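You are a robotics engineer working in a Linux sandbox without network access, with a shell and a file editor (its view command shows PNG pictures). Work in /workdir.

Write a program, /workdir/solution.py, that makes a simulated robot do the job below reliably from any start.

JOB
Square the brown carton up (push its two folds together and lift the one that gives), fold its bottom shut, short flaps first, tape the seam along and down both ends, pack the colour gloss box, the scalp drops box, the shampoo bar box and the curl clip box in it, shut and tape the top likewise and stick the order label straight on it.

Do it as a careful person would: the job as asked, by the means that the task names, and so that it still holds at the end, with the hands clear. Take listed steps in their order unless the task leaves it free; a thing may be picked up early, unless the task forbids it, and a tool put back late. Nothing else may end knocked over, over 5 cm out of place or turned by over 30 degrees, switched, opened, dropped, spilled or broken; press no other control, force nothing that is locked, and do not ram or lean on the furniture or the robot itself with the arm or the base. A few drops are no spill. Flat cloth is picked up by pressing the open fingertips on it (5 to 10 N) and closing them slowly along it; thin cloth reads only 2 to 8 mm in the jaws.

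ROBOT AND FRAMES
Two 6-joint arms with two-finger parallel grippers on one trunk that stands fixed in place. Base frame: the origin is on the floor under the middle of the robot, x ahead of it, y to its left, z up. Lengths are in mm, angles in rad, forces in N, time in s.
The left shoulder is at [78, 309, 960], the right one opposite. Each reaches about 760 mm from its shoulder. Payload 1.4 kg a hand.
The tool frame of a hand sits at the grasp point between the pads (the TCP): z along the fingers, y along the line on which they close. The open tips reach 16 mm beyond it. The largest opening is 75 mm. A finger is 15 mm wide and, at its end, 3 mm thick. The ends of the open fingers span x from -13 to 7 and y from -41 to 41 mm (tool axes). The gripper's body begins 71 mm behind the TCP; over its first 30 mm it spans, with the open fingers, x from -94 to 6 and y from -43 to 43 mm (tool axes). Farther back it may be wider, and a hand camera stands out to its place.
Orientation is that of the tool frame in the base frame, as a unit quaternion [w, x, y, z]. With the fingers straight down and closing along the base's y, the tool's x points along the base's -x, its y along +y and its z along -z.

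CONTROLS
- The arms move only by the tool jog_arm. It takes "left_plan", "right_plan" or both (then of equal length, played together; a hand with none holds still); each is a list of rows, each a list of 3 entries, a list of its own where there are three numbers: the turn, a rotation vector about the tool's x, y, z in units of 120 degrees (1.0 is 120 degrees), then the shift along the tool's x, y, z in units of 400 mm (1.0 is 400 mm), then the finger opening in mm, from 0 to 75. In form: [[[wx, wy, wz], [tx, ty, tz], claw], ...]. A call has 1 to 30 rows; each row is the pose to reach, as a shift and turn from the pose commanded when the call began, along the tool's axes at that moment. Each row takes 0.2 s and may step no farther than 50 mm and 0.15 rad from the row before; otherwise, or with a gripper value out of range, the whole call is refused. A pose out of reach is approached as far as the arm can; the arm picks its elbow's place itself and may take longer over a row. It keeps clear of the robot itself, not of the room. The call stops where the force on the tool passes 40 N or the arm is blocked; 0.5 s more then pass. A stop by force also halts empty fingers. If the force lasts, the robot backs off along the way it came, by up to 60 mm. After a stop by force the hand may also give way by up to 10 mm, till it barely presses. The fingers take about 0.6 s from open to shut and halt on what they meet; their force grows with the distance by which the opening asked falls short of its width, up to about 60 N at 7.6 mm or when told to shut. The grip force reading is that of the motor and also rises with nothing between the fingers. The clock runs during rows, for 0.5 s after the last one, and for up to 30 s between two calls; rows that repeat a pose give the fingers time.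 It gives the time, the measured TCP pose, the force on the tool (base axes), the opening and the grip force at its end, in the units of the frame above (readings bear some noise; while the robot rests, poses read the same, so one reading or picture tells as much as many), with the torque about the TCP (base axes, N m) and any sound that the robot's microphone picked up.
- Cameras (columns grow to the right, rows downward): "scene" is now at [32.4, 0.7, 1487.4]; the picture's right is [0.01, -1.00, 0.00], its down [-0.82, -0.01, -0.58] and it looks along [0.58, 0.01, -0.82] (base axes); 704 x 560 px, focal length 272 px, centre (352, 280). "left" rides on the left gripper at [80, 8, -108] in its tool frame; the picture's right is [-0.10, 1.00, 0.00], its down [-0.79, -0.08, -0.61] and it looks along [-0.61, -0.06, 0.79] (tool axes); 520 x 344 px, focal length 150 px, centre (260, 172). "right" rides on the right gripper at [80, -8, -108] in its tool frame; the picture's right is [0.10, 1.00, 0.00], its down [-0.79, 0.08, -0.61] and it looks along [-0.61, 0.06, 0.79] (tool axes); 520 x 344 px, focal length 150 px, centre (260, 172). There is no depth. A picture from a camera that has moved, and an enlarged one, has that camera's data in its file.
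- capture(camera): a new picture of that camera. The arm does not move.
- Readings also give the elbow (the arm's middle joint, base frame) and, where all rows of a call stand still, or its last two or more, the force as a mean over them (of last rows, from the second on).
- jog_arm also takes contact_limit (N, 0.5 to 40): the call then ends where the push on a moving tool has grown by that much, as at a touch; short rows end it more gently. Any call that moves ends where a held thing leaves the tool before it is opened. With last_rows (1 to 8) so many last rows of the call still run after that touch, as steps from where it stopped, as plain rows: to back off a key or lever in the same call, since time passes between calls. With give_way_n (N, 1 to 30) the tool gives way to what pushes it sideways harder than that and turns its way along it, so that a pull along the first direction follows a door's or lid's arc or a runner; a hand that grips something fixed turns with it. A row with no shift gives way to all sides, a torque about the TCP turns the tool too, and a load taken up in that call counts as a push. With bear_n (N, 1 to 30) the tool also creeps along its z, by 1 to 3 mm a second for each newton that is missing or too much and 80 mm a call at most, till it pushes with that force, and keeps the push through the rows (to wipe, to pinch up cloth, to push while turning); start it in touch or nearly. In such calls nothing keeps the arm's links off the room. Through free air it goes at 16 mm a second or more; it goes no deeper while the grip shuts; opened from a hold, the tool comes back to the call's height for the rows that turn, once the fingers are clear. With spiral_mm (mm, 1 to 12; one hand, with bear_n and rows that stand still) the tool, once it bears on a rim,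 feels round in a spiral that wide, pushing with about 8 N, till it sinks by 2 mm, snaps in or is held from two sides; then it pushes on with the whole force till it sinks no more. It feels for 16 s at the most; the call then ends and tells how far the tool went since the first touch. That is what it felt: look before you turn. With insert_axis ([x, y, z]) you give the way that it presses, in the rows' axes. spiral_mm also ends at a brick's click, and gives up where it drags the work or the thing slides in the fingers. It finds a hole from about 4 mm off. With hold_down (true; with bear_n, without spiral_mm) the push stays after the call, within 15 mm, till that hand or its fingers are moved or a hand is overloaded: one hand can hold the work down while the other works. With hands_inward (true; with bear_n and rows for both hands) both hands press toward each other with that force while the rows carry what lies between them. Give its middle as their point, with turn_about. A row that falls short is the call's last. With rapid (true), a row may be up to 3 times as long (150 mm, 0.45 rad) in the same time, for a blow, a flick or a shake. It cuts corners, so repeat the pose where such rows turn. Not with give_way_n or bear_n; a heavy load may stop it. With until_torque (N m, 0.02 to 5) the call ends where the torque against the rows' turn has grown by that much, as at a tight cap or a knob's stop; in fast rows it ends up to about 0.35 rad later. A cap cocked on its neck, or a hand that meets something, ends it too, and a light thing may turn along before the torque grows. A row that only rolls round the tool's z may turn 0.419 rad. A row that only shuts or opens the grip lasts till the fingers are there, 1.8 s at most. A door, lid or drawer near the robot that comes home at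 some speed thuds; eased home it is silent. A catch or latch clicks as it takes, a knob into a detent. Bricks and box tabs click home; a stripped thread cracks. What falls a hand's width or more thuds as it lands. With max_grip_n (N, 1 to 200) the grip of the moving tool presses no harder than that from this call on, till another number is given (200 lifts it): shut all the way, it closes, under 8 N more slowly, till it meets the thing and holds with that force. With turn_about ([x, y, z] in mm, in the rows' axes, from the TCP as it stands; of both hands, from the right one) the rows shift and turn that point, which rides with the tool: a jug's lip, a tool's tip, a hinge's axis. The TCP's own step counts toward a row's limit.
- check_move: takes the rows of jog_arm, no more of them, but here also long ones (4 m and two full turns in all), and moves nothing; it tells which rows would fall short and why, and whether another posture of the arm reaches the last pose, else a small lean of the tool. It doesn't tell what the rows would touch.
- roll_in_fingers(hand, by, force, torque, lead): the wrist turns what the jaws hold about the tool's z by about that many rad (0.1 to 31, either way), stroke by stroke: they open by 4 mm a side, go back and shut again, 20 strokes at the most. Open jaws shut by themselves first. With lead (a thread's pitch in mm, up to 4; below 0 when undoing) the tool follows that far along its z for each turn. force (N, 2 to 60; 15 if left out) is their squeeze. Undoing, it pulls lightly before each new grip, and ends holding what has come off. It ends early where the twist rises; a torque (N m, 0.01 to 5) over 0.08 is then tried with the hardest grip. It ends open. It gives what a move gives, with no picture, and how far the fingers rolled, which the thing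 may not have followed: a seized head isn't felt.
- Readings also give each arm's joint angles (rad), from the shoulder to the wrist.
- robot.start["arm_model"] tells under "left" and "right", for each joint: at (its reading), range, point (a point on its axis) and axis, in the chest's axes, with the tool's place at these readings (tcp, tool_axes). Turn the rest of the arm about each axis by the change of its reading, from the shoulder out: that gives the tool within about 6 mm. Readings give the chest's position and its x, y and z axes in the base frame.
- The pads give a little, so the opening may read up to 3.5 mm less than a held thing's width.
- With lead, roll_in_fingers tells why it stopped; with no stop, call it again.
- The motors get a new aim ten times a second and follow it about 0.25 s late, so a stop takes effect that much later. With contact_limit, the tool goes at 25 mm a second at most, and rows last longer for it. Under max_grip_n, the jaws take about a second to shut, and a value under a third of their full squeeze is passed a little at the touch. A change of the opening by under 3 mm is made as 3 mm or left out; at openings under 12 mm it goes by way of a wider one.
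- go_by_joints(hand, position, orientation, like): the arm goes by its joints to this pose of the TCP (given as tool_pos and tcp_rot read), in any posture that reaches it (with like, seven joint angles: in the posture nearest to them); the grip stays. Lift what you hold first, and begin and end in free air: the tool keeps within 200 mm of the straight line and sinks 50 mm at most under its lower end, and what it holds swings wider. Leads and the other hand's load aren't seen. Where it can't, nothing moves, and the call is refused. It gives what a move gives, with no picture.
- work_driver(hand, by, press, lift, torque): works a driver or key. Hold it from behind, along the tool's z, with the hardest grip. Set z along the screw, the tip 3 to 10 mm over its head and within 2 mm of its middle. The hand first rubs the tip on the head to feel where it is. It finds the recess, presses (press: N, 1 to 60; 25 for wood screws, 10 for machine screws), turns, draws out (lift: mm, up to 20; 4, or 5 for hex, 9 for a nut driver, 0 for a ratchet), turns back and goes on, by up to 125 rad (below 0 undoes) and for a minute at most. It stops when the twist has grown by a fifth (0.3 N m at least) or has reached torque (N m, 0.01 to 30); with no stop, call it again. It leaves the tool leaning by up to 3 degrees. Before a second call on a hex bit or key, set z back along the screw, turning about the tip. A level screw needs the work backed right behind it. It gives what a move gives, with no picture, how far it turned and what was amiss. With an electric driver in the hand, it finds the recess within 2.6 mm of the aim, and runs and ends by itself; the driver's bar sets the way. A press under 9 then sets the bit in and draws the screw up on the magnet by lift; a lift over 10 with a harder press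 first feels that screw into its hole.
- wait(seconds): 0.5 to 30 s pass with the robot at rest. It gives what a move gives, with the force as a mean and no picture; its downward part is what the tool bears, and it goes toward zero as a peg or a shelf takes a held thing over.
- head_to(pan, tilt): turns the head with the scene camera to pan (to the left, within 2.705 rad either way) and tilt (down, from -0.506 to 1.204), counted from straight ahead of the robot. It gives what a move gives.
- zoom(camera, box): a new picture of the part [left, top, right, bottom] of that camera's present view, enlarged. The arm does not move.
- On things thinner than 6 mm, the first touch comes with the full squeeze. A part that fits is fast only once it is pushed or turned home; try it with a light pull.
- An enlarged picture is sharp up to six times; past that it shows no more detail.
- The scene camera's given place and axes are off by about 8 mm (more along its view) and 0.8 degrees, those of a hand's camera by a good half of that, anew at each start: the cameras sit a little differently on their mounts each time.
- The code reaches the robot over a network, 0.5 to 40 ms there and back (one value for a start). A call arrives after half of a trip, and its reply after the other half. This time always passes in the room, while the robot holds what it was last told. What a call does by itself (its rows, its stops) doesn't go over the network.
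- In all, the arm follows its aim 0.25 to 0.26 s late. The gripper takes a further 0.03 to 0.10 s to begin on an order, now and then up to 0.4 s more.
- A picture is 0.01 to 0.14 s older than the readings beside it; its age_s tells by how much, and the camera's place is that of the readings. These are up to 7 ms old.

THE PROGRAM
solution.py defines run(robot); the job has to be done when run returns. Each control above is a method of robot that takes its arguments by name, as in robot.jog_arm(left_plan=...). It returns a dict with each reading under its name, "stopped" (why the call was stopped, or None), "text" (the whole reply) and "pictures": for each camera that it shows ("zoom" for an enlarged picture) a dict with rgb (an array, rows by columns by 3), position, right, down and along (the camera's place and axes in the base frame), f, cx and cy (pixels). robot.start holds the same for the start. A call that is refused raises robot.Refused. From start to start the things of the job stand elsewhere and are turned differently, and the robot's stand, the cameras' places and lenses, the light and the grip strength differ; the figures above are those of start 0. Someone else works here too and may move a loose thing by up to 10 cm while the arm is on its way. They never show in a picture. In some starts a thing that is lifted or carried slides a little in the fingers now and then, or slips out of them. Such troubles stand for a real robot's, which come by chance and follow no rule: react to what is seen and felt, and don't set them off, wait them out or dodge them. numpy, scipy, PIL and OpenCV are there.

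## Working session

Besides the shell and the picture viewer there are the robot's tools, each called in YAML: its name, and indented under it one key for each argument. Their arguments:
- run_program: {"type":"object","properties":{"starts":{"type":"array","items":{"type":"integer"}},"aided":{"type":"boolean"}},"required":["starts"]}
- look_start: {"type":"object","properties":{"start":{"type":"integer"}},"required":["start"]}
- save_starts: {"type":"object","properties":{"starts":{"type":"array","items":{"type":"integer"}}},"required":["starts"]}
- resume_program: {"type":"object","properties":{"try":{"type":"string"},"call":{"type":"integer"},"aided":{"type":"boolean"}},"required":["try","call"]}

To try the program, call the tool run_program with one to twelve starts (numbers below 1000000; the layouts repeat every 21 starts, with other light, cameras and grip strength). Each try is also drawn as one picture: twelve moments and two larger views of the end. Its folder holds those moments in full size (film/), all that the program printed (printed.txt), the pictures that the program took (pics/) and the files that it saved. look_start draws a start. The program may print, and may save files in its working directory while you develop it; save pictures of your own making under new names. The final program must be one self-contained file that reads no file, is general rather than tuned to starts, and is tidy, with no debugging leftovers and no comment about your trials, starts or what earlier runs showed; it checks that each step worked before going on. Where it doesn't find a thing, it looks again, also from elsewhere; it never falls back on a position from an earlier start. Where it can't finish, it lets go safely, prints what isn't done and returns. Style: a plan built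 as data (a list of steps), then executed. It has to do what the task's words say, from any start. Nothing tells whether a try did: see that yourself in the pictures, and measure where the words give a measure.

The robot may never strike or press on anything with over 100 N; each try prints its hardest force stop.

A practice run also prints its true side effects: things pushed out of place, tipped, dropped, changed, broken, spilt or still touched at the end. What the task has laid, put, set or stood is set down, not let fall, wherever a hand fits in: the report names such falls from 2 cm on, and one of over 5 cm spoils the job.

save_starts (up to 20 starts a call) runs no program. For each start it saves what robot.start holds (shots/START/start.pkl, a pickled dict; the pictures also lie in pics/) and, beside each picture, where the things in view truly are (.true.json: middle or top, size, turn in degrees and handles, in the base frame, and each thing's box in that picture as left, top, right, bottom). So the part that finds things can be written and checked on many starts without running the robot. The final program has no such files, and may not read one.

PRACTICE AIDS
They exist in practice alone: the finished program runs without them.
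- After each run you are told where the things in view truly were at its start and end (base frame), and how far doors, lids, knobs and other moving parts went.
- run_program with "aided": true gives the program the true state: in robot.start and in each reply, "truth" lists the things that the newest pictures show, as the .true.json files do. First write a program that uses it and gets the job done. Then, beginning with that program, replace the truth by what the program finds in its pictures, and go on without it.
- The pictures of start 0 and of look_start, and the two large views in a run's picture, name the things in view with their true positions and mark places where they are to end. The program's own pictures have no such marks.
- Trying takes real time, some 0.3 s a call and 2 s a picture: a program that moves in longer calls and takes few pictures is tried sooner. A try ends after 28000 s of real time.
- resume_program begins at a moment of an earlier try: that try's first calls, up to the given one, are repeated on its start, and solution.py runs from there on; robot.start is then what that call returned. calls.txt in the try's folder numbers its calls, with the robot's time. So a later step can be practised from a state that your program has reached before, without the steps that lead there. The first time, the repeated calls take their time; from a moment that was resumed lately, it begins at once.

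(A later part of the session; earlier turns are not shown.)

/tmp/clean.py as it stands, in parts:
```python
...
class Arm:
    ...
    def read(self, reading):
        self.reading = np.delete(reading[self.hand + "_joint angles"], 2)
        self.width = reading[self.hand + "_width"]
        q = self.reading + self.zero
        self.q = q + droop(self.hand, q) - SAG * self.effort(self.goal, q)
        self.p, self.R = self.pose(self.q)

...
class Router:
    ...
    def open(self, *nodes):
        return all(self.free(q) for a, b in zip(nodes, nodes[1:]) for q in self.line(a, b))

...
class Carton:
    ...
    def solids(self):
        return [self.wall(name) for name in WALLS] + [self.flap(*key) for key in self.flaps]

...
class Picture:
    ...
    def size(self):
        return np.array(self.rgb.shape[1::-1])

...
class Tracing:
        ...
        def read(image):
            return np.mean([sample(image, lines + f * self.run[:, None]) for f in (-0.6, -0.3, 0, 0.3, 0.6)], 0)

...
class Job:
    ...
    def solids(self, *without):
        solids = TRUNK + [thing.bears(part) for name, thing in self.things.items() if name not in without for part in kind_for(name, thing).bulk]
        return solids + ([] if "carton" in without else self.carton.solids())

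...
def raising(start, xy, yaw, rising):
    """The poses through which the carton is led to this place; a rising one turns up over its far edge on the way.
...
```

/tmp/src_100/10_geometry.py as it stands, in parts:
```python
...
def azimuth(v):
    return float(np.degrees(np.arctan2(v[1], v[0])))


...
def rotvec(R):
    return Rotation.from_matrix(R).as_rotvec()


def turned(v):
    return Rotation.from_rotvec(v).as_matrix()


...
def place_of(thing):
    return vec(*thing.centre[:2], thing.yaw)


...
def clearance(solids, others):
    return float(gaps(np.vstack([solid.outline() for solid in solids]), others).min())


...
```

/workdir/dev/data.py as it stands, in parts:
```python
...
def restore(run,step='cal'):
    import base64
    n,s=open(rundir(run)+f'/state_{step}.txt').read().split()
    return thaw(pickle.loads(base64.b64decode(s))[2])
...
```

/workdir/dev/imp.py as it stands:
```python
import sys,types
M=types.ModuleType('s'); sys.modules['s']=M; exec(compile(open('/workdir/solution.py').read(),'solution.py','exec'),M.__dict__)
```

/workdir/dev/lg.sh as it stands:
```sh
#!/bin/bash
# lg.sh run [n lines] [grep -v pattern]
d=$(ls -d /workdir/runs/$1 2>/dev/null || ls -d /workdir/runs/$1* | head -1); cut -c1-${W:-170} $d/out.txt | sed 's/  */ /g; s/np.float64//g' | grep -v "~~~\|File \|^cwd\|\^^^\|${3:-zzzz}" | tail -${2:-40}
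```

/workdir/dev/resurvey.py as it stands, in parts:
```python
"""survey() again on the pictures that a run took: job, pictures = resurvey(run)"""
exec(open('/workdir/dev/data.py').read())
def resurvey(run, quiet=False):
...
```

View /workdir/runs/103_start74/film.png

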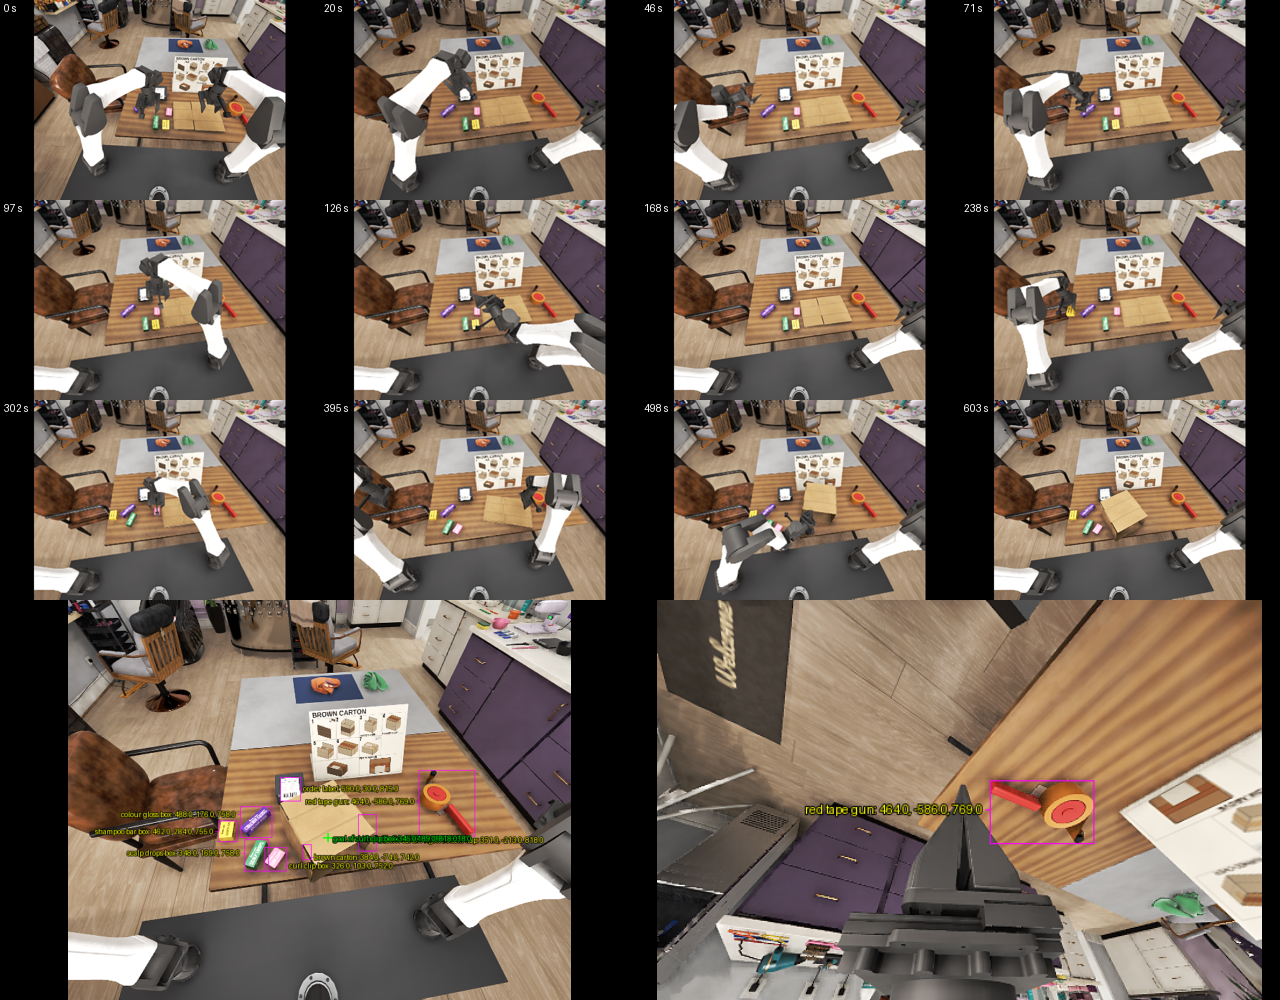

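```bash
cd /workdir; ls runs/103_start74/pics | tail -30; ls runs/103_start74/film; tail -20 runs/103_start74/out.txt | cut -c1-250; python3 - <<'E'
import json
L=[json.loads(l) for l in open('/workdir/runs/103_start74/truth.jsonl')]
print(len(L)); 
for l in L[-12:]:
    print(str(l)[:900]); print()
E
```

```text
193_zoom.json
193_zoom.png
200_zoom.json
200_zoom.png
215_right.json
215_right.png
231_zoom.json
231_zoom.png
232_zoom.json
232_zoom.png
233_zoom.json
233_zoom.png
250_zoom.json
250_zoom.png
251_zoom.json
251_zoom.png
279_zoom.json
279_zoom.png
286_zoom.json
286_zoom.png
287_zoom.json
287_zoom.png
312_zoom.json
312_zoom.png
316_zoom.json
316_zoom.png
327_zoom.json
327_zoom.png
337_zoom.json
337_zoom.png
00_0s.png
01_20s.png
02_46s.png
03_71s.png
04_97s.png
05_126s.png
06_168s.png
07_238s.png
08_302s.png
09_395s.png
10_498s.png
11_603s.png
== square done #248 t=479.4 cpu=33.8
  seen #249 [ 458.5 -221.5  818.5] psi=72.6 ang=91.6  s=[0.52, 0.5, 0.29, 0.4, 0.52, 0.52] moved=[-1.1 -3.5] 0.4
  TRUE  #249 [ 467.6 -221.8  818.7] psi=72.6 ang=90.8  up=[0.1 0.1] n=10
hold left (-50, 40, 1) [ 416.7 -110.   105. ] 1.0
  clamped #257 t=507.4 l tip=[ 393.6 -157.7  909.7] e=[ 1.4 -0.8  5.1] re=[ 0.1 -1.4 -0.4] w=2.8
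  led #258 t=512.5 l tip=[ 493.9  -69.1 1015.3] e=[ 12.7 -18.1  50. ] re=[-6.  -8.3 -1.7] w=3.1
  ?? led #258 l e=[ 12.7 -18.1  50. ] p=[ 489.9  -57.9 1026. ] q=[0.61, 0.63, 0.98, 0.79, 1.12, -0.6] dq=[-0.6  3.2  1.6  5.1  0.9  0.8] cmd=[-0.9  4.6  0.8  6.2  0.1  1.5] apart=397 trunk=142
  set #260 t=515.2 l tip=[ 495.2  -77.4 1010.1] e=[ 13.9 -25.8  63.1] re=[-8.9 -9.4 -2.5] w=3.1
  ?? set #260 l e=[ 13.9 -25.8  63.1] p=[ 491.2  -65.6 1020.1] q=[0.61, 0.61, 1.08, 0.67, 1.09, -0.59] dq=[-0.6  4.1  1.3  7.2  2.8  0.2] cmd=[-0.9  5.6  2.6  8.3  3.8  0.8] apart=395 trunk=143
  STOP 261 stopped in row 1 (left hand): the force on the tool passed its limit at 42 N (the readings are from after the stop); the commanded pose is now the measured one
MISHAP stand a hand has run into something or lost its hold # 261
  seen #276 [379.2 -80.7 818.4] psi=111.3 ang=87.7  s=[0.09, 0.21, 0.15, 0.22, 0.21, 0.22, 0.15, 0.55, 0.54, 0.44, 0.56, 0.55] moved=[-79.3 140.8] 38.7
  TRUE  #276 [383.7 -78.3 819. ] psi=112.6 ang=87.7  up=[-1.1 -0.7] n=3
MISHAP stand no way to stand the carton up # 276
  seen #286 [378.3 -79.1 818.3] psi=111.1 ang=85.8  s=[0.5, 0.5, 0.4, 0.42, 0.5, 0.49] moved=[-0.9  1.5] -0.2
  TRUE  #286 [384.  -79.1 818.5] psi=112.4 ang=85.8  up=[-1.6 -0.1] n=3
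MISHAP stand no way to stand the carton up # 286
  seen #296 [378.3 -79.1 818.3] psi=111.1 ang=85.8  s=[0.5, 0.5, 0.26, 0.42, 0.51, 0.45] moved=[0. 0.] 0.0
  TRUE  #296 [384.  -79.1 818.5] psi=112.4 ang=85.8  up=[-1.6 -0.1] n=3
MISHAP stand no way to stand the carton up # 296
49
{'n': 198, 'call': 'zoom', 'args': {'camera': 'scene', 'box': [215, 302, 366, 423]}, 'read': {'left_tool_pos': [169.4, 573.2, 1006.7], 'left_tcp_rot': [0.027, -0.498, 0.866, 0.028], 'left_force': [1.0, 3.8, 0.6], 'left_torque': [0.07, 0.01, 0.1], 'left_width': [47.6], 'left_grasp_force': [0.0], 'left_joint angles': [-1.164, 0.185, 0.0, 1.506, 1.374, 1.583, -0.124], 'left_elbow': [87.0, 363.0, 1218.9], 'right_tool_pos': [178.4, -555.6, 1001.2], 'right_tcp_rot': [0.014, 0.521, 0.854, 0.004], 'right_force': [3.1, -5.1, 0.7], 'right_torque': [-0.04, -0.11, 0.07], 'right_width': [56.0], 'right_grasp_force': [0.1], 'right_joint angles': [-1.143, 0.19, 0.0, 1.527, 1.405, 1.548, -0.047], 'right_elbow': [88.9, -364.0, 1219.1]}, 'truth': [{'name': 'brown carton', 'centre': [440.0, -195.0, 742.0], 'size': [220.0, 96.0, 4.0], 'yaw': -90.0, 'tilt': 0, 'foot_top_z': [740.0, 743.0]}, {'name': 'colour g

{'n': 199, 'call': 'zoom', 'args': {'camera': 'scene', 'box': [316, 224, 524, 390]}, 'read': {'left_tool_pos': [169.4, 573.2, 1006.7], 'left_tcp_rot': [0.027, -0.498, 0.866, 0.028], 'left_force': [1.0, 3.8, 0.6], 'left_torque': [0.07, 0.01, 0.1], 'left_width': [47.6], 'left_grasp_force': [0.0], 'left_joint angles': [-1.164, 0.185, 0.0, 1.506, 1.374, 1.583, -0.124], 'left_elbow': [87.0, 363.0, 1218.9], 'right_tool_pos': [178.4, -555.6, 1001.2], 'right_tcp_rot': [0.014, 0.521, 0.854, 0.004], 'right_force': [3.1, -5.1, 0.7], 'right_torque': [-0.04, -0.11, 0.07], 'right_width': [56.0], 'right_grasp_force': [0.1], 'right_joint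 angles': [-1.143, 0.19, 0.0, 1.527, 1.405, 1.548, -0.047], 'right_elbow': [88.9, -364.0, 1219.1]}, 'truth': [{'name': 'brown carton', 'centre': [440.0, -195.0, 742.0], 'size': [220.0, 96.0, 4.0], 'yaw': -90.0, 'tilt': 0, 'foot_top_z': [740.0, 743.0]}, {'name': 'colour g

{'n': 200, 'call': 'zoom', 'args': {'camera': 'scene', 'box': [316, 225, 523, 390]}, 'read': {'left_tool_pos': [169.4, 573.2, 1006.7], 'left_tcp_rot': [0.027, -0.498, 0.866, 0.028], 'left_force': [1.0, 3.8, 0.6], 'left_torque': [0.07, 0.01, 0.1], 'left_width': [47.6], 'left_grasp_force': [0.0], 'left_joint angles': [-1.164, 0.185, 0.0, 1.506, 1.374, 1.583, -0.124], 'left_elbow': [87.0, 363.0, 1218.9], 'right_tool_pos': [178.4, -555.6, 1001.2], 'right_tcp_rot': [0.014, 0.521, 0.854, 0.004], 'right_force': [3.1, -5.1, 0.7], 'right_torque': [-0.04, -0.11, 0.07], 'right_width': [56.0], 'right_grasp_force': [0.1], 'right_joint angles': [-1.143, 0.19, 0.0, 1.527, 1.405, 1.548, -0.047], 'right_elbow': [88.9, -364.0, 1219.1]}, 'truth': [{'name': 'brown carton', 'centre': [440.0, -195.0, 742.0], 'size': [220.0, 96.0, 4.0], 'yaw': -90.0, 'tilt': 0, 'foot_top_z': [740.0, 743.0]}, {'name': 'colour g

{'n': 215, 'call': 'zoom', 'args': {'camera': 'scene', 'box': [327, 226, 535, 392]}, 'read': {'left_tool_pos': [170.2, 571.8, 1003.2], 'left_tcp_rot': [0.024, -0.495, 0.868, 0.025], 'left_force': [4.0, 4.6, 2.3], 'left_torque': [0.08, -0.1, -0.05], 'left_width': [0.0], 'left_grasp_force': [43.3], 'left_joint angles': [-1.161, 0.19, 0.0, 1.515, 1.368, 1.583, -0.124], 'left_elbow': [87.9, 363.9, 1219.2], 'right_tool_pos': [397.9, -410.7, 810.1], 'right_tcp_rot': [0.018, 0.029, 0.999, 0.003], 'right_force': [0.8, 1.6, -3.5], 'right_torque': [0.07, -0.1, -0.07], 'right_width': [0.0], 'right_grasp_force': [46.0], 'right_joint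 angles': [-0.295, 0.609, 0.0, 1.719, 0.78, 1.555, -0.237], 'right_elbow': [223.9, -350.0, 1176.9]}, 'truth': [{'name': 'brown carton', 'centre': [460.0, -227.0, 742.0], 'size': [220.0, 96.0, 4.0], 'yaw': -108.0, 'tilt': 0, 'foot_top_z': [740.0, 743.0]}, {'name': 'colour 

{'n': 216, 'call': 'zoom', 'args': {'camera': 'scene', 'box': [326, 224, 533, 389]}, 'read': {'left_tool_pos': [170.2, 571.8, 1003.2], 'left_tcp_rot': [0.024, -0.495, 0.868, 0.025], 'left_force': [4.0, 4.6, 2.3], 'left_torque': [0.08, -0.1, -0.05], 'left_width': [0.0], 'left_grasp_force': [43.3], 'left_joint angles': [-1.161, 0.19, 0.0, 1.515, 1.368, 1.583, -0.124], 'left_elbow': [87.9, 363.9, 1219.2], 'right_tool_pos': [397.9, -410.7, 810.1], 'right_tcp_rot': [0.018, 0.029, 0.999, 0.003], 'right_force': [0.8, 1.6, -3.5], 'right_torque': [0.07, -0.1, -0.07], 'right_width': [0.0], 'right_grasp_force': [46.0], 'right_joint angles': [-0.295, 0.609, 0.0, 1.719, 0.78, 1.555, -0.237], 'right_elbow': [223.9, -350.0, 1176.9]}, 'truth': [{'name': 'brown carton', 'centre': [460.0, -227.0, 742.0], 'size': [220.0, 96.0, 4.0], 'yaw': -108.0, 'tilt': 0, 'foot_top_z': [740.0, 743.0]}, {'name': 'colour 

{'n': 242, 'call': 'zoom', 'args': {'camera': 'scene', 'box': [326, 224, 533, 389]}, 'read': {'left_tool_pos': [332.7, -194.5, 763.6], 'left_tcp_rot': [0.37, 0.716, 0.591, 0.022], 'left_force': [-2.7, 0.1, 15.8], 'left_torque': [0.04, 0.06, 0.02], 'left_width': [0.0], 'left_grasp_force': [43.0], 'left_joint angles': [1.185, 0.955, 0.0, 1.515, -0.054, 1.817, -0.672], 'left_elbow': [148.0, 82.1, 1112.0], 'right_tool_pos': [387.8, -474.1, 806.5], 'right_tcp_rot': [0.081, 0.165, 0.909, 0.375], 'right_force': [-7.2, 4.1, 1.2], 'right_torque': [-0.19, 0.04, -0.06], 'right_width': [0.0], 'right_grasp_force': [46.0], 'right_joint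 angles': [-0.745, 0.979, 0.0, 1.295, 1.201, 0.843, -0.513], 'right_elbow': [235.9, -462.2, 1106.9]}, 'truth': [{'name': 'brown carton', 'centre': [467.0, -225.0, 743.0], 'size': [220.0, 96.0, 4.0], 'yaw': -108.0, 'tilt': 1, 'foot_top_z': [740.0, 745.0]}, {'name': 'colou

{'n': 248, 'call': 'zoom', 'args': {'camera': 'scene', 'box': [298, 201, 519, 377]}, 'read': {'left_tool_pos': [294.6, -182.5, 793.3], 'left_tcp_rot': [0.372, 0.714, 0.592, 0.024], 'left_force': [4.2, -9.3, -4.5], 'left_torque': [0.17, 0.04, -0.11], 'left_width': [0.0], 'left_grasp_force': [42.8], 'left_joint angles': [1.255, 0.812, 0.0, 1.658, -0.042, 1.869, -0.614], 'left_elbow': [126.1, 98.9, 1142.0], 'right_tool_pos': [391.3, -410.1, 885.8], 'right_tcp_rot': [0.197, 0.215, 0.885, 0.362], 'right_force': [1.2, 2.1, -5.2], 'right_torque': [-0.12, -0.01, -0.06], 'right_width': [0.0], 'right_grasp_force': [46.0], 'right_joint angles': [-0.67, 0.45, 0.0, 1.855, 0.761, 0.724, -0.162], 'right_elbow': [165.9, -384.1, 1198.1]}, 'truth': [{'name': 'brown carton', 'centre': [467.0, -223.0, 742.0], 'size': [220.0, 96.0, 4.0], 'yaw': -107.0, 'tilt': 0, 'foot_top_z': [740.0, 744.0]}, {'name': 'colo

{'n': 249, 'call': 'zoom', 'args': {'camera': 'scene', 'box': [293, 199, 513, 374]}, 'read': {'left_tool_pos': [294.6, -182.5, 793.3], 'left_tcp_rot': [0.372, 0.714, 0.592, 0.024], 'left_force': [4.2, -9.3, -4.5], 'left_torque': [0.17, 0.04, -0.11], 'left_width': [0.0], 'left_grasp_force': [42.8], 'left_joint angles': [1.255, 0.812, 0.0, 1.658, -0.042, 1.869, -0.614], 'left_elbow': [126.1, 98.9, 1142.0], 'right_tool_pos': [391.3, -410.1, 885.8], 'right_tcp_rot': [0.197, 0.215, 0.885, 0.362], 'right_force': [1.2, 2.1, -5.2], 'right_torque': [-0.12, -0.01, -0.06], 'right_width': [0.0], 'right_grasp_force': [46.0], 'right_joint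 angles': [-0.67, 0.45, 0.0, 1.855, 0.761, 0.724, -0.162], 'right_elbow': [165.9, -384.1, 1198.1]}, 'truth': [{'name': 'brown carton', 'centre': [467.0, -223.0, 742.0], 'size': [220.0, 96.0, 4.0], 'yaw': -107.0, 'tilt': 0, 'foot_top_z': [740.0, 744.0]}, {'name': 'colo

{'n': 272, 'call': 'zoom', 'args': {'camera': 'scene', 'box': [294, 199, 514, 374]}, 'read': {'left_tool_pos': [171.8, 573.8, 997.1], 'left_tcp_rot': [0.021, -0.497, 0.867, 0.019], 'left_force': [-3.9, -6.6, -3.4], 'left_torque': [-0.07, 0.12, -0.01], 'left_width': [49.7], 'left_grasp_force': [0.1], 'left_joint angles': [-1.162, 0.209, 0.0, 1.517, 1.36, 1.576, -0.12], 'left_elbow': [90.0, 369.0, 1218.1], 'right_tool_pos': [179.0, -557.2, 1000.0], 'right_tcp_rot': [0.007, 0.522, 0.853, 0.001], 'right_force': [-1.2, 1.2, -4.3], 'right_torque': [-0.07, -0.15, -0.06], 'right_width': [0.0], 'right_grasp_force': [46.4], 'right_joint angles': [-1.138, 0.202, 0.0, 1.52, 1.407, 1.56, -0.04], 'right_elbow': [91.1, -365.9, 1218.9]}, 'truth': [{'name': 'brown carton', 'centre': [384.0, -74.0, 742.0], 'size': [220.0, 96.0, 4.0], 'yaw': -68.0, 'tilt': 0, 'foot_top_z': [740.0, 743.0]}, {'name': 'colour

{'n': 276, 'call': 'zoom', 'args': {'camera': 'scene', 'box': [203, 127, 606, 447]}, 'read': {'left_tool_pos': [166.5, 568.5, 995.2], 'left_tcp_rot': [0.007, -0.5, 0.866, 0.012], 'left_force': [3.8, 6.1, 2.0], 'left_torque': [0.07, -0.08, -0.08], 'left_width': [49.7], 'left_grasp_force': [0.0], 'left_joint angles': [-1.168, 0.208, 0.0, 1.532, 1.377, 1.583, -0.12], 'left_elbow': [88.9, 369.1, 1217.9], 'right_tool_pos': [179.4, -560.2, 995.2], 'right_tcp_rot': [0.011, 0.524, 0.852, 0.003], 'right_force': [0.6, -0.3, 2.7], 'right_torque': [0.08, 0.11, -0.05], 'right_width': [0.0], 'right_grasp_force': [46.4], 'right_joint angles':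 [-1.143, 0.209, 0.0, 1.529, 1.388, 1.555, -0.04], 'right_elbow': [91.0, -368.0, 1217.9]}, 'truth': [{'name': 'brown carton', 'centre': [384.0, -74.0, 742.0], 'size': [220.0, 96.0, 4.0], 'yaw': -68.0, 'tilt': 0, 'foot_top_z': [740.0, 743.0]}, {'name': 'colour gloss

{'n': 286, 'call': 'zoom', 'args': {'camera': 'scene', 'box': [240, 225, 476, 413]}, 'read': {'left_tool_pos': [165.7, 567.2, 995.7], 'left_tcp_rot': [0.005, -0.501, 0.865, 0.013], 'left_force': [3.0, 4.6, 1.1], 'left_torque': [0.03, -0.11, -0.12], 'left_width': [49.7], 'left_grasp_force': [0.0], 'left_joint angles': [-1.168, 0.202, 0.0, 1.536, 1.379, 1.585, -0.119], 'left_elbow': [89.0, 367.1, 1219.1], 'right_tool_pos': [180.7, -557.9, 997.3], 'right_tcp_rot': [0.011, 0.52, 0.854, 0.003], 'right_force': [2.7, -5.9, 3.4], 'right_torque': [0.02, 0.15, -0.1], 'right_width': [0.0], 'right_grasp_force': [45.7], 'right_joint angles': [-1.136, 0.204, 0.0, 1.529, 1.393, 1.553, -0.042], 'right_elbow': [90.9, -367.0, 1219.1]}, 'truth': [{'name': 'brown carton', 'centre': [384.0, -74.0, 742.0], 'size': [220.0, 96.0, 4.0], 'yaw': -68.0, 'tilt': 0, 'foot_top_z': [740.0, 743.0]}, {'name': 'colour glo

{'n': 296, 'call': 'zoom', 'args': {'camera': 'scene', 'box': [239, 226, 476, 414]}, 'read': {'left_tool_pos': [166.6, 567.7, 996.5], 'left_tcp_rot': [0.008, -0.501, 0.865, 0.01], 'left_force': [3.4, 7.0, 2.8], 'left_torque': [0.06, 0.05, 0.07], 'left_width': [49.7], 'left_grasp_force': [0.0], 'left_joint angles': [-1.169, 0.206, 0.0, 1.527, 1.381, 1.576, -0.12], 'left_elbow': [89.0, 368.1, 1217.8], 'right_tool_pos': [179.7, -559.5, 996.2], 'right_tcp_rot': [0.009, 0.524, 0.852, 0.0], 'right_force': [2.9, -7.6, 2.8], 'right_torque': [0.12, -0.08, 0.07], 'right_width': [0.0], 'right_grasp_force': [45.5], 'right_joint angles':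 [-1.138, 0.208, 0.0, 1.529, 1.389, 1.562, -0.035], 'right_elbow': [90.8, -367.8, 1218.0]}, 'truth': [{'name': 'brown carton', 'centre': [384.0, -74.0, 742.0], 'size': [220.0, 96.0, 4.0], 'yaw': -68.0, 'tilt': 0, 'foot_top_z': [740.0, 743.0]}, {'name': 'colour gloss b
```

```bash
cd /workdir; for d in runs/10[03]_start* runs/9[4-9]_start*; do a=$(grep -m1 '^hold ' $d/out.txt | cut -c1-60); b=$(grep -m1 ' led #' $d/out.txt | sed 's/.*e=\[\(.*\)\] re=\(.*\) w.*/\1 \2/'); c=$(grep -m1 -A3 ' led #' $d/out.txt | grep -m1 ' set #' | sed 's/.* e=\[\(.*\)\] re=.*/\1/'); [ -n "$a" ] && echo "$(basename $d) $a | $b | $c"; done | tr -s ' ' | cut -c1-160; cat src/30_things.py | sed -n 1,99p
```

```text
100_start57 hold left (-50, 50, 1) [ 417.1 -150. 105. ] 0.79 | -0.1 5.3 -5.8 [0.9 0.4 0.6] | 3. 1.5 3.6
100_start59 hold right (0, 10, -1) [ 478.5 -150. 95. ] 0.81 | 1.3 1.2 -1.2 [ 0.3 -0.2 -0.1] | 0.8 0.5 1.7
100_start60 hold left (-25, 50, 1) [ 435.1 -140. 105. ] 0.64 | 4. 3.9 -2.2 [ 0.9 -0.7 0.4] | 4.6 -2.4 5.9
100_start61 hold left (-50, 50, 1) [ 418.6 -150. 105. ] 0.79 | 2.6 5.5 -3.6 [ 0.9 -0.7 0.6] | 2.9 -0.8 5.8
100_start62 hold left (-25, 50, 1) [ 429. -140. 105.] 0.55 | -1.1 5.6 -5.2 [1.7 0.1 0.5] | 1.8 -0.2 3.6
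100_start63 hold left (-50, 50, 1) [494.4 -70. 105. ] 0.79 | 0.7 4.4 -4.5 [ 1. -0.3 0.5] | 2. 0.3 5.9
100_start64 hold left (-50, 0, 1) [ 498.9 -150. 95. ] 0.99 | 2.6 2.3 6.1 [-0.2 -0.6 0.5] | 1.1 -0.7 7.8
100_start65 hold left (-50, 40, 1) [ 417.2 -130. 105. ] 0.1 | 1.6 4.5 -1.9 [ 1.2 -0.5 0.7] | 0.2 -1.8 3.9
100_start66 hold left (-25, 50, 1) [ 428.6 -140. 105. ] 0.7 | 1.4 3.8 -5.6 [ 1.1 -0.5 0.3] | 3.3 -1.8 5.1
100_start67 hold left (-25, 50, 1) [ 417.7 -150. 105. ] 0.57 | 1.4 5.4 -2.9 [ 1.4 -0.5 0.4] | 2.4 -1.1 7.6
100_start68 hold left (-50, 50, 1) [ 431.3 -140. 105. ] 0.79 | -0.2 4.6 -2.2 [ 1.4 -0.6 0.6] | 2.2 -0.6 4.7
103_start69 hold left (-50, 40, 1) [ 432.6 -100. 105. ] 1.0 | 3.8 1. -1.6 [ 0.6 -0.9 0.7] | 3.5 -2.9 5.5
103_start70 hold left (-25, 50, 1) [ 420.5 -150. 105. ] 0.27 | 5.5 6.3 -2.1 [ 0.6 -0.6 0.7] | 3.3 1.4 7.5
103_start71 hold left (0, 10, 1) [ 498.6 -140. 105. ] 0.91 | 1.5 1.2 0.9 [ 0.5 -0.4 0.3] | 0.3 0.6 8.5
103_start72 hold left (-50, 50, 1) [ 424. -150. 105.] 0.79 | 4.8 6.1 -3. [ 0.7 -0.6 0.7] | 4.2 -2.9 6.4
103_start73 hold left (-50, 40, 1) [ 404. -120. 105.] 1.0 | 0.8 3.5 -4.5 [ 1. -0.4 0.3] | 2.2 -0.9 4.1
103_start74 hold left (-50, 40, 1) [ 416.7 -110. 105. ] 1.0 | 12.7 -18.1 50. [-6. -8.3 -1.7] | 13.9 -25.8 63.1
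103_start75 hold left (-50, 50, 1) [ 419.1 -150. 105. ] 0.78 | 2. 4.2 -3. [ 0.9 -0.7 0.7] | -0.1 -1.2 7.3
103_start76 hold left (-25, 50, 1) [ 417.9 -150. 105. ] 0.7 | 5.8 0.8 0.9 [-0. -1.6 0.6] | 7.2 -4.7 9.4
103_start77 hold left (-50, 50, 1) [ 426.4 -140. 105. ] 0.79 | 1.3 4.1 -3. [ 0.7 -0.6 0.5] | 2.9 -1.1 5.4
103_start78 hold left (-50, 40, 1) [ 416. -110. 105.] 1.0 | 2.1 3.2 -1.8 [ 0.4 -0.7 0.5] | 1. 0.7 5.7
103_start79 hold left (-25, 50, 1) [ 417.2 -150. 105. ] 0.7 | 3.6 6. -2. [ 0.9 -0.8 0.5] | 6.7 -1.4 5.6
103_start84 hold left (-50, 50, 1) [ 475.6 -110. 105. ] 0.79 | 4.2 3.5 -0.5 [ 0.3 -1.5 0.3] | 0.2 2.2 6.9
# ---------------------------------------------------------------- the things of the job

TABLE = 740.0
LENGTH, WIDTH, HEIGHT, BOARD, FLAP = 220.0, 150.0, 96.0, 3.5, 76.0
WALLS = ("front", "right", "back", "left")
LONG, SHORT = WALLS[::2], WALLS[1::2]
BOTTOM, TOP = -1, 1
BOXES = {"colour gloss box": (36, 125, 36), "scalp drops box": (36, 100, 36), "shampoo bar box": (50, 70, 30), "curl clip box": (45, 65, 25)}
LABEL = "order label"
TRUNK = [standing(0, 0, 0, 0, (100, 100, 1550)), standing(10, 0, 822, 0, (324, 884, 49))]


@dataclass
class Carton:
    """Its axes run along the front wall from right to left, from front to back, and from bottom to top.

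    The angle between its walls is 2 when it is flat; a flap's angle is 0 in line with its wall and 90 when shut.
    """
    centre: np.ndarray
    axes: np.ndarray
    angle: float = 90.0
    flaps: dict = field(default_factory=lambda: dict.fromkeys(product(WALLS, (BOTTOM, TOP)), 0.0))
    goods: dict = field(default_factory=dict)

    @property
    def shell(self):
        return Solid(self.centre, self.axes, vec(LENGTH, WIDTH, HEIGHT))

    @property
    def along(self):
        return self.axes[:, 0]

    @property
    def yaw(self):
        return azimuth(self.along)

    def creases(self):
        """The middles of the four creases between the walls, from the front wall's left end round."""
        long, short = LENGTH * self.along, WIDTH * (sin(self.angle) * self.axes[:, 1] - cos(self.angle) * self.along)
        return [self.centre + (i * long + j * short) / 2 for i, j in ((1, -1), (-1, -1), (-1, 1), (1, 1))]

    def wall(self, name):
        """A wall, with its x along it, its y inward and its z toward the top."""
        k = WALLS.index(name)
        a, b = (self.creases() * 2)[k:k + 2]
        axes = frame(self.axes[:, 2], x=a - b)
        return Solid((a + b) / 2 - axes[:, 1] * BOARD / 2, axes, vec(norm(a - b), BOARD, HEIGHT - (0, 8)[k % 2]))

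    def hinge(self, name, end):
        """The middle of a flap's crease, the way its wall runs on from there, and the way inward."""
        wall = self.wall(name)
        return wall.at(0, 0, end * wall.size[2] / 2), end * wall.axes[:, 2], wall.axes[:, 1]

    def on_flap(self, name, end, angle, radius, off=0.0):
        """A point so far from a flap's crease and so far off its outer face, with the flap at this angle."""
        point, on, inward = self.hinge(name, end)
        return point + radius * (cos(angle) * on + sin(angle) * inward) + (BOARD / 2 + off) * (sin(angle) * on - cos(angle) * inward)

    def flap(self, name, end):
        wall, point = self.wall(name), self.hinge(name, end)[0]
        middle = self.on_flap(name, end, self.flaps[name, end], FLAP / 2, -BOARD / 2)
        return Solid(middle, frame(middle - point, x=wall.axes[:, 0]), vec(wall.size[0] - 4, BOARD, FLAP))

    def solids(self):
        return [self.wall(name) for name in WALLS] + [self.flap(*key) for key in self.flaps]

    def holds(self, thing):
        return self.axes[2, 2] > 0.9 and bool((np.abs(self.shell.local(thing).centre[:2]) < self.shell.size[:2] / 2).all())

    def floor(self):
        return min(solid.corners()[:, 2].min() for solid in self.solids())

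    def put(self, xy, axes=None, **changes):
        """The same carton at rest on the table somewhere else."""
        there = replace(self, centre=vec(xy[0], xy[1], 0), axes=self.axes if axes is None else axes, **changes)
        return replace(there, centre=there.centre + (TABLE - there.floor()) * EZ)

    def placed(self, x, y, yaw, **changes):
        return self.put((x, y), rot(EZ, yaw - self.yaw) @ self.axes, **changes)

    def folded(self, names, end, angle):
        return replace(self, flaps={**self.flaps, **{(name, end): angle for name in names}})

    def sheared(self, angle):
        """At another angle, with the front wall where it is."""
        there = replace(self, angle=angle)
        return replace(there, centre=self.centre + self.creases()[0] - there.creases()[0])

    def squarer(self, most):
        """Standing, nearer to square by up to so much, with its end walls moved sideways."""
        gain = np.clip(90 - self.angle, -most, most)
        return self.placed(*self.centre[:2], self.yaw + gain * np.sign(self.axes[2, 2]), angle=self.angle + gain)


# The tape gun, in its own axes: from the handle to the roller, toward the blade's side, and up as it lies.
GUN, GUN_WEIGHT, GUN_MASS_CENTRE = "tape gun", 4.5, vec(18, -2, -2)
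HANDLE, ROLL, ROLLER = vec(-50, -17.5, -4), vec(36, 10, -2), vec(141.5, -49.5, -2)
GUN_SPHERES = np.array([(u, -17.5, -2, 18) for u in range(-140, -30, 22)] + [(*(ROLL + 30 * heading(a)), 33) for a in range(0, 360, 60)]
                       + [(141.5, -49.5, n, 13) for n in (-16, 0, 16)] + [(100, -30, -18, 18), (122, -35, -14, 17), (122, -32, 12, 15)])grep: runs/9[4-9]_start*/out.txt: No such file or directory
grep: runs/9[4-9]_start*/out.txt: No such file or directory
grep: runs/9[4-9]_start*/out.txt: No such file or directory
```

```bash
cd /workdir; cat dev/data.py | head -60; cat > /tmp/t1.py <<'E'
exec(open('/workdir/dev/data.py').read())
job = restore('103_start74', 'square')
for n,t in job.things.items(): print(n, t.centre.round(), t.size.round(), round(azimuth(t.axes[:,0])))
start=job.carton
print(place_of(start), job.work_spot)
course = raising(start, job.work_spot+(0,40), 105, True)
for a,b in zip(course, course[1:]):
    for f in (0,.25,.5,.75):
        R = a.axes @ turned(f*rotvec(a.axes.T@b.axes)) if 'rotvec' in globals() else a.axes
        c = replace(a, centre=a.centre+f*(b.centre-a.centre), axes=R)
        print(f, c.centre.round(), {n: round(clearance(c.solids(), [job.things[n]])) for n in ('label feeder','leaflet','table')})
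E
grep -n "^def " src/10_geometry.py; python3 /tmp/t1.py
```

```text
exec(open('/workdir/dev/imp.py').read())
from s import *
import json,glob,time,pickle,os,sys
from PIL import Image
def rundir(run): return f"/workdir/runs/{run}" if os.path.isdir(f"/workdir/runs/{run}") else glob.glob(f"/workdir/runs/{run}*")[0]
def load(run):
    d=rundir(run)
    rows=[json.loads(l) for l in open(d+'/truth.jsonl')]
    fs=sorted(glob.glob(d+'/pics/*.png'),key=lambda f:int(os.path.basename(f).split('_')[0])); fs=[f for f in fs if not os.path.basename(f).startswith('000')]
    out=[]; k=len(fs)-1
    for r in rows[::-1]:
        want='zoom' if r['call']=='zoom' else r['args']['camera']
        while not fs[k].endswith(want+'.png'): k-=1
        f=fs[k]; k-=1
        j=json.load(open(f[:-4]+'.json')); j['rgb']=np.array(Image.open(f).convert('RGB'))
        out.append(dict(name=os.path.basename(f)[:-4],cam=r['args']['camera'],shot=j,read=r['read'],truth=r['truth'],n=r['n'],call=r['call']))
    return out[::-1]
class Still:
    def __init__(s,start): s.start=start
def start_of(run):
    d=rundir(run); P={}
    for c in ('scene','left','right'):
        j=json.load(open(f'{d}/pics/000_{c}.json')); j['rgb']=np.array(Image.open(f'{d}/pics/000_{c}.png').convert('RGB')); P[c]=j
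    return P
def restore(run,step='cal'):
    import base64
    n,s=open(rundir(run)+f'/state_{step}.txt').read().split()
    return thaw(pickle.loads(base64.b64decode(s))[2])
def placed(job,d):
    job.body.take(scalars(d['read'])); p=job.eyes.placed(Picture.given(d['cam'],d['shot'])); return replace(p,hidden=p.covered(job.body.spheres()))
def draw(im,pic,solids,col=(255,0,0),k=1):
    for s in solids:
        c=s.corners()
        if pic.depth(c).min()<20: continue
        u=(pic.pixels(c)+.5)*k-.5
        for bit in (1,2,4):
            for i in range(8):
                if not i&bit: cv2.line(im,tuple((u[i]*16).astype(int).tolist()),tuple((u[i|bit]*16).astype(int).tolist()),col,1,cv2.LINE_AA,4)
    return im
def sheet(ims,cols,name='a',w=None):
    w=w or 1500//cols; ims=[cv2.resize(i,(w,int(w*i.shape[0]/i.shape[1])),interpolation=cv2.INTER_AREA) for i in ims]; h=max(i.shape[0] for i in ims)
    W=np.zeros((h*((len(ims)+cols-1)//cols),w*cols,3),np.uint8)
    for k,i in enumerate(ims): W[k//cols*h:k//cols*h+i.shape[0],k%cols*w:(k%cols+1)*w]=i
    Image.fromarray(W).save(f'/workdir/v/{name}.png')
def scalars(r): return {k:(v[0] if len(v)==1 else v) for k,v in r.items()}
RUNS=['060_start0','061_start1','060_start2']+[f'061_start{k}' for k in range(3,14)]+['060_start20']

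def traced(pic,solids,k=2,box=None,col=(0,255,255)):
    im=cv2.resize(pic.rgb,None,fx=k,fy=k,interpolation=cv2.INTER_CUBIC); t=Tracing(pic,solids,[],None,3)
    for a,r in zip(t.at,t.run): cv2.line(im,tuple((((a-r/4+.5)*k-.5)*16).astype(int).tolist()),tuple((((a+r/4+.5)*k-.5)*16).astype(int).tolist()),col,1,cv2.LINE_AA,4)
    if box and len(t.at):
        c=(t.at.min(0)+t.at.max(0))/2*k; h=np.ptp(t.at,axis=0).max()*k*.6+6
        im=cv2.getRectSubPix(im,(int(2*h),int(2*h)),tuple(c.tolist()))
    return im
29:def vec(*values):
33:def grid(*ranges):
37:def norm(v):
41:def unit(v):
45:def sin(degrees):
49:def cos(degrees):
53:def heading(degrees):
57:def azimuth(v):
61:def wrap(degrees, period=360):
65:def level(v):
69:def rot(axis, degrees):
73:def rotvec(R):
77:def turned(v):
81:def frame(z, x=None, y=None):
154:def place_of(thing):
158:def standing(x, y, floor, yaw, size):
162:def gaps(spheres, solids):
169:def clearance(solids, others):
176:def best_of(options, checks, enough=np.inf):
table [ 582. -274.  728.] [ 700. 1200.   25.] 0
leaflet [ 759. -292.  872.] [193. 420. 265.] 0
order label [579.  28. 815.] [114.  76.   1.] -1
tape gun [ 452. -585.  769.] [307. 125.  58.] 9
colour gloss box [480. 172. 758.] [ 36. 125.  36.] 43
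label feeder [605.  28. 778.] [118. 120.  75.] -1
shampoo bar box [455. 282. 755.] [50. 70. 30.] -93
scalp drops box [397. 145. 758.] [ 36. 100.  36.] -115
curl clip box [320. 103. 752.] [45. 65. 25.] -129
[ 459.6 -218.    72.2] [ 416.7 -150. ]
0 [ 460. -218.  818.] {'label feeder': 87, 'leaflet': 51, 'table': 0}
0.25 [ 459. -215.  829.] {'label feeder': 85, 'leaflet': 50, 'table': 3}
0.5 [ 457. -213.  840.] {'label feeder': 81, 'leaflet': 48, 'table': 6}
0.75 [ 456. -210.  851.] {'label feeder': 79, 'leaflet': 47, 'table': 10}
0 [ 455. -207.  862.] {'label feeder': 76, 'leaflet': 46, 'table': 14}
0.25 [ 452. -199.  870.] {'label feeder': 67, 'leaflet': 49, 'table': 15}
0.5 [ 449. -191.  878.] {'label feeder': 57, 'leaflet': 54, 'table': 17}
0.75 [ 446. -183.  886.] {'label feeder': 46, 'leaflet': 60, 'table': 20}
0 [ 442. -175.  894.] {'label feeder': 36, 'leaflet': 66, 'table': 24}
0.25 [ 438. -164.  900.] {'label feeder': 26, 'leaflet': 76, 'table': 22}
0.5 [ 434. -153.  905.] {'label feeder': 27, 'leaflet': 81, 'table': 22}
0.75 [ 430. -142.  911.] {'label feeder': 35, 'leaflet': 83, 'table': 25}
0 [ 425. -132.  917.] {'label feeder': 42, 'leaflet': 87, 'table': 30}
0.25 [ 423. -126.  913.] {'label feeder': 29, 'leaflet': 93, 'table': 26}
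0.5 [ 421. -121.  910.] {'label feeder': 23, 'leaflet': 100, 'table': 24}
0.75 [ 419. -115.  907.] {'label feeder': 31, 'leaflet': 108, 'table': 24}
0 [ 417. -110.  904.] {'label feeder': 43, 'leaflet': 118, 'table': 26}
0.25 [ 417. -110.  898.] {'label feeder': 48, 'leaflet': 124, 'table': 23}
0.5 [ 417. -110.  892.] {'label feeder': 54, 'leaflet': 129, 'table': 20}
0.75 [ 417. -110.  886.] {'label feeder': 60, 'leaflet': 135, 'table': 18}
0 [ 417. -110.  880.] {'label feeder': 67, 'leaflet': 141, 'table': 16}
0.25 [ 417. -110.  875.] {'label feeder': 67, 'leaflet': 141, 'table': 11}
0.5 [ 417. -110.  870.] {'label feeder': 67, 'leaflet': 141, 'table': 7}
0.75 [ 417. -110.  866.] {'label feeder': 67, 'leaflet': 141, 'table': 2}
```

```bash
cd /workdir; W=190 dev/lg.sh 103_start76 24 "zzzz" | tail -24; ls runs/103_start76/pics | tail -12 | tr '\n' ' '; ls runs/103_start76/; cat dev/cases.py | head -30
```

```text
 ?? #1276 l e=[ 0.4 -1.1 5.9] p=[ 170.4 558.9 1005.9] q=[-1.17, 0.21, 1.49, 1.42, 1.57, -0.12] dq=[-0. 1.1 0.2 -0.2 0.2 -0.1] cmd=[-0.3 -1.3 -1.1 0.8 1. -0.9] apart=643 trunk=165
 confirm [ 440.4 -641.9 22.1 1.2] 0.89
 down #1281 t=2423.9 r tip=[ 404.4 -675.3 751.8] e=[-1.3 -0.4 0.6] re=[ 0.1 0.1 -0. ] w=66.3
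 shut #1282 t=2426.4 r tip=[ 404.3 -675.7 751.2] e=[-1.4 -0.8 0. ] re=[-0. 0.2 -0.1] w=21.8
 lift #1283 t=2428.4 r tip=[ 405.9 -672.2 800.3] e=[ 0.2 2.7 -5.8] re=[ 0.2 0.2 -0. ] w=21.8
aim 1.0 [('l', 1.0, [0.15, -0.55, -0.82], [-0.21, 0.79, -0.57]), ('r', 1.0, [0.92, 0.19, -0.33], [-0.29, -0.24, -0.93])]
 shut #1289 t=2442.8 l tip=[394.7 -64.5 842. ] e=[-7.4 9. 1.8] re=[ 2. 1.6 -0.3] w=39.8
 seen #1290 [ 421.8 -146.8 789.8] psi=105.3 ang=87.1 fb=90 ft=90 rb=90 rt=90 bb=90 bt=90 lb=90 lt=90 s=[0.54, 0.53] moved=[-0.5 0.5] 0.2
 TRUE #1290 [ 431. -147.9 790. ] psi=105.6 ang=87.4 lt=90 ft=90 bt=90 lb=90 fb=90 bb=90 up=[ 0. -0.] n=10
 STOP 1291 stopped in row 13 (right hand): the held thing left the tool; the commanded pose is now the measured one
MISHAP tape4 a hand has run into something or lost its hold # 1291
 seen #1304 [ 421.8 -147.7 789.8] psi=105.4 ang=88.1 fb=90 ft=90 rb=90 rt=90 bb=90 bt=90 lb=90 lt=90 s=[0.49, 0.49, 0.4, 0.49] moved=[-0. -0.9] 0.1
 TRUE #1304 [ 430.5 -146.2 789.9] psi=104.9 ang=88.1 up=[-0.1 -0. ] n=2
 confirm [ 497.2 -508.9 76.2] 0.13
 confirm [ 552.8 -606.6 71.7] 0.83
MISHAP tape4 no way to turn the tape gun # 1305
 seen #1315 [ 421.8 -147.7 789.8] psi=105.4 ang=88.1 fb=90 ft=90 rb=90 rt=90 bb=90 bt=90 lb=90 lt=90 s=[0.49, 0.48, 0.4, 0.48] moved=[0. 0.] 0.0
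 TRUE #1315 [ 430.5 -146.2 789.9] psi=104.9 ang=88.1 up=[-0.1 -0. ] n=2
 confirm [ 552.8 -606.6 71.7] 0.83
MISHAP tape4 no way to turn the tape gun # 1316
 seen #1326 [ 421.8 -147.7 789.8] psi=105.4 ang=88.1 fb=90 ft=90 rb=90 rt=90 bb=90 bt=90 lb=90 lt=90 s=[0.49, 0.49, 0.4, 0.49] moved=[0. 0.] 0.0
 TRUE #1326 [ 430.5 -146.2 789.9] psi=104.9 ang=88.1 up=[-0.1 -0. ] n=2
 confirm [ 552.8 -606.6 71.7] 0.83
MISHAP tape4 no way to turn the tape gun # 1327
957_zoom.json 957_zoom.png 962_zoom.json 962_zoom.png 963_zoom.json 963_zoom.png 969_zoom.json 969_zoom.png 980_left.json 980_left.png 996_zoom.json 996_zoom.png calls.txt
cases.txt
film
film.png
out.txt
pics
printed.txt
solution.py
state_colour.txt
state_curl.txt
state_long.txt
state_room.txt
state_scalp.txt
state_shampoo.txt
state_short.txt
state_square.txt
state_stand.txt
state_survey.txt
state_tape1.txt
state_tape2.txt
state_tape3.txt
state_tlong.txt
state_tshort.txt
state_upright.txt
truth.jsonl
"""Replay of recorded perception cases: for name, n, job, args, kw, shots in cases(run)"""
exec(open('/workdir/dev/data.py').read())
import base64
def cases(run, which=None):
    D = load(run)
    for line in open(rundir(run) + '/cases.txt'):
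        name, n, frozen = pickle.loads(base64.b64decode(line))
        if which and name != which: continue
        job, a, k = thaw(frozen)
        yield name, n, job, a, k, [d for d in D if d['n'] > n]
```

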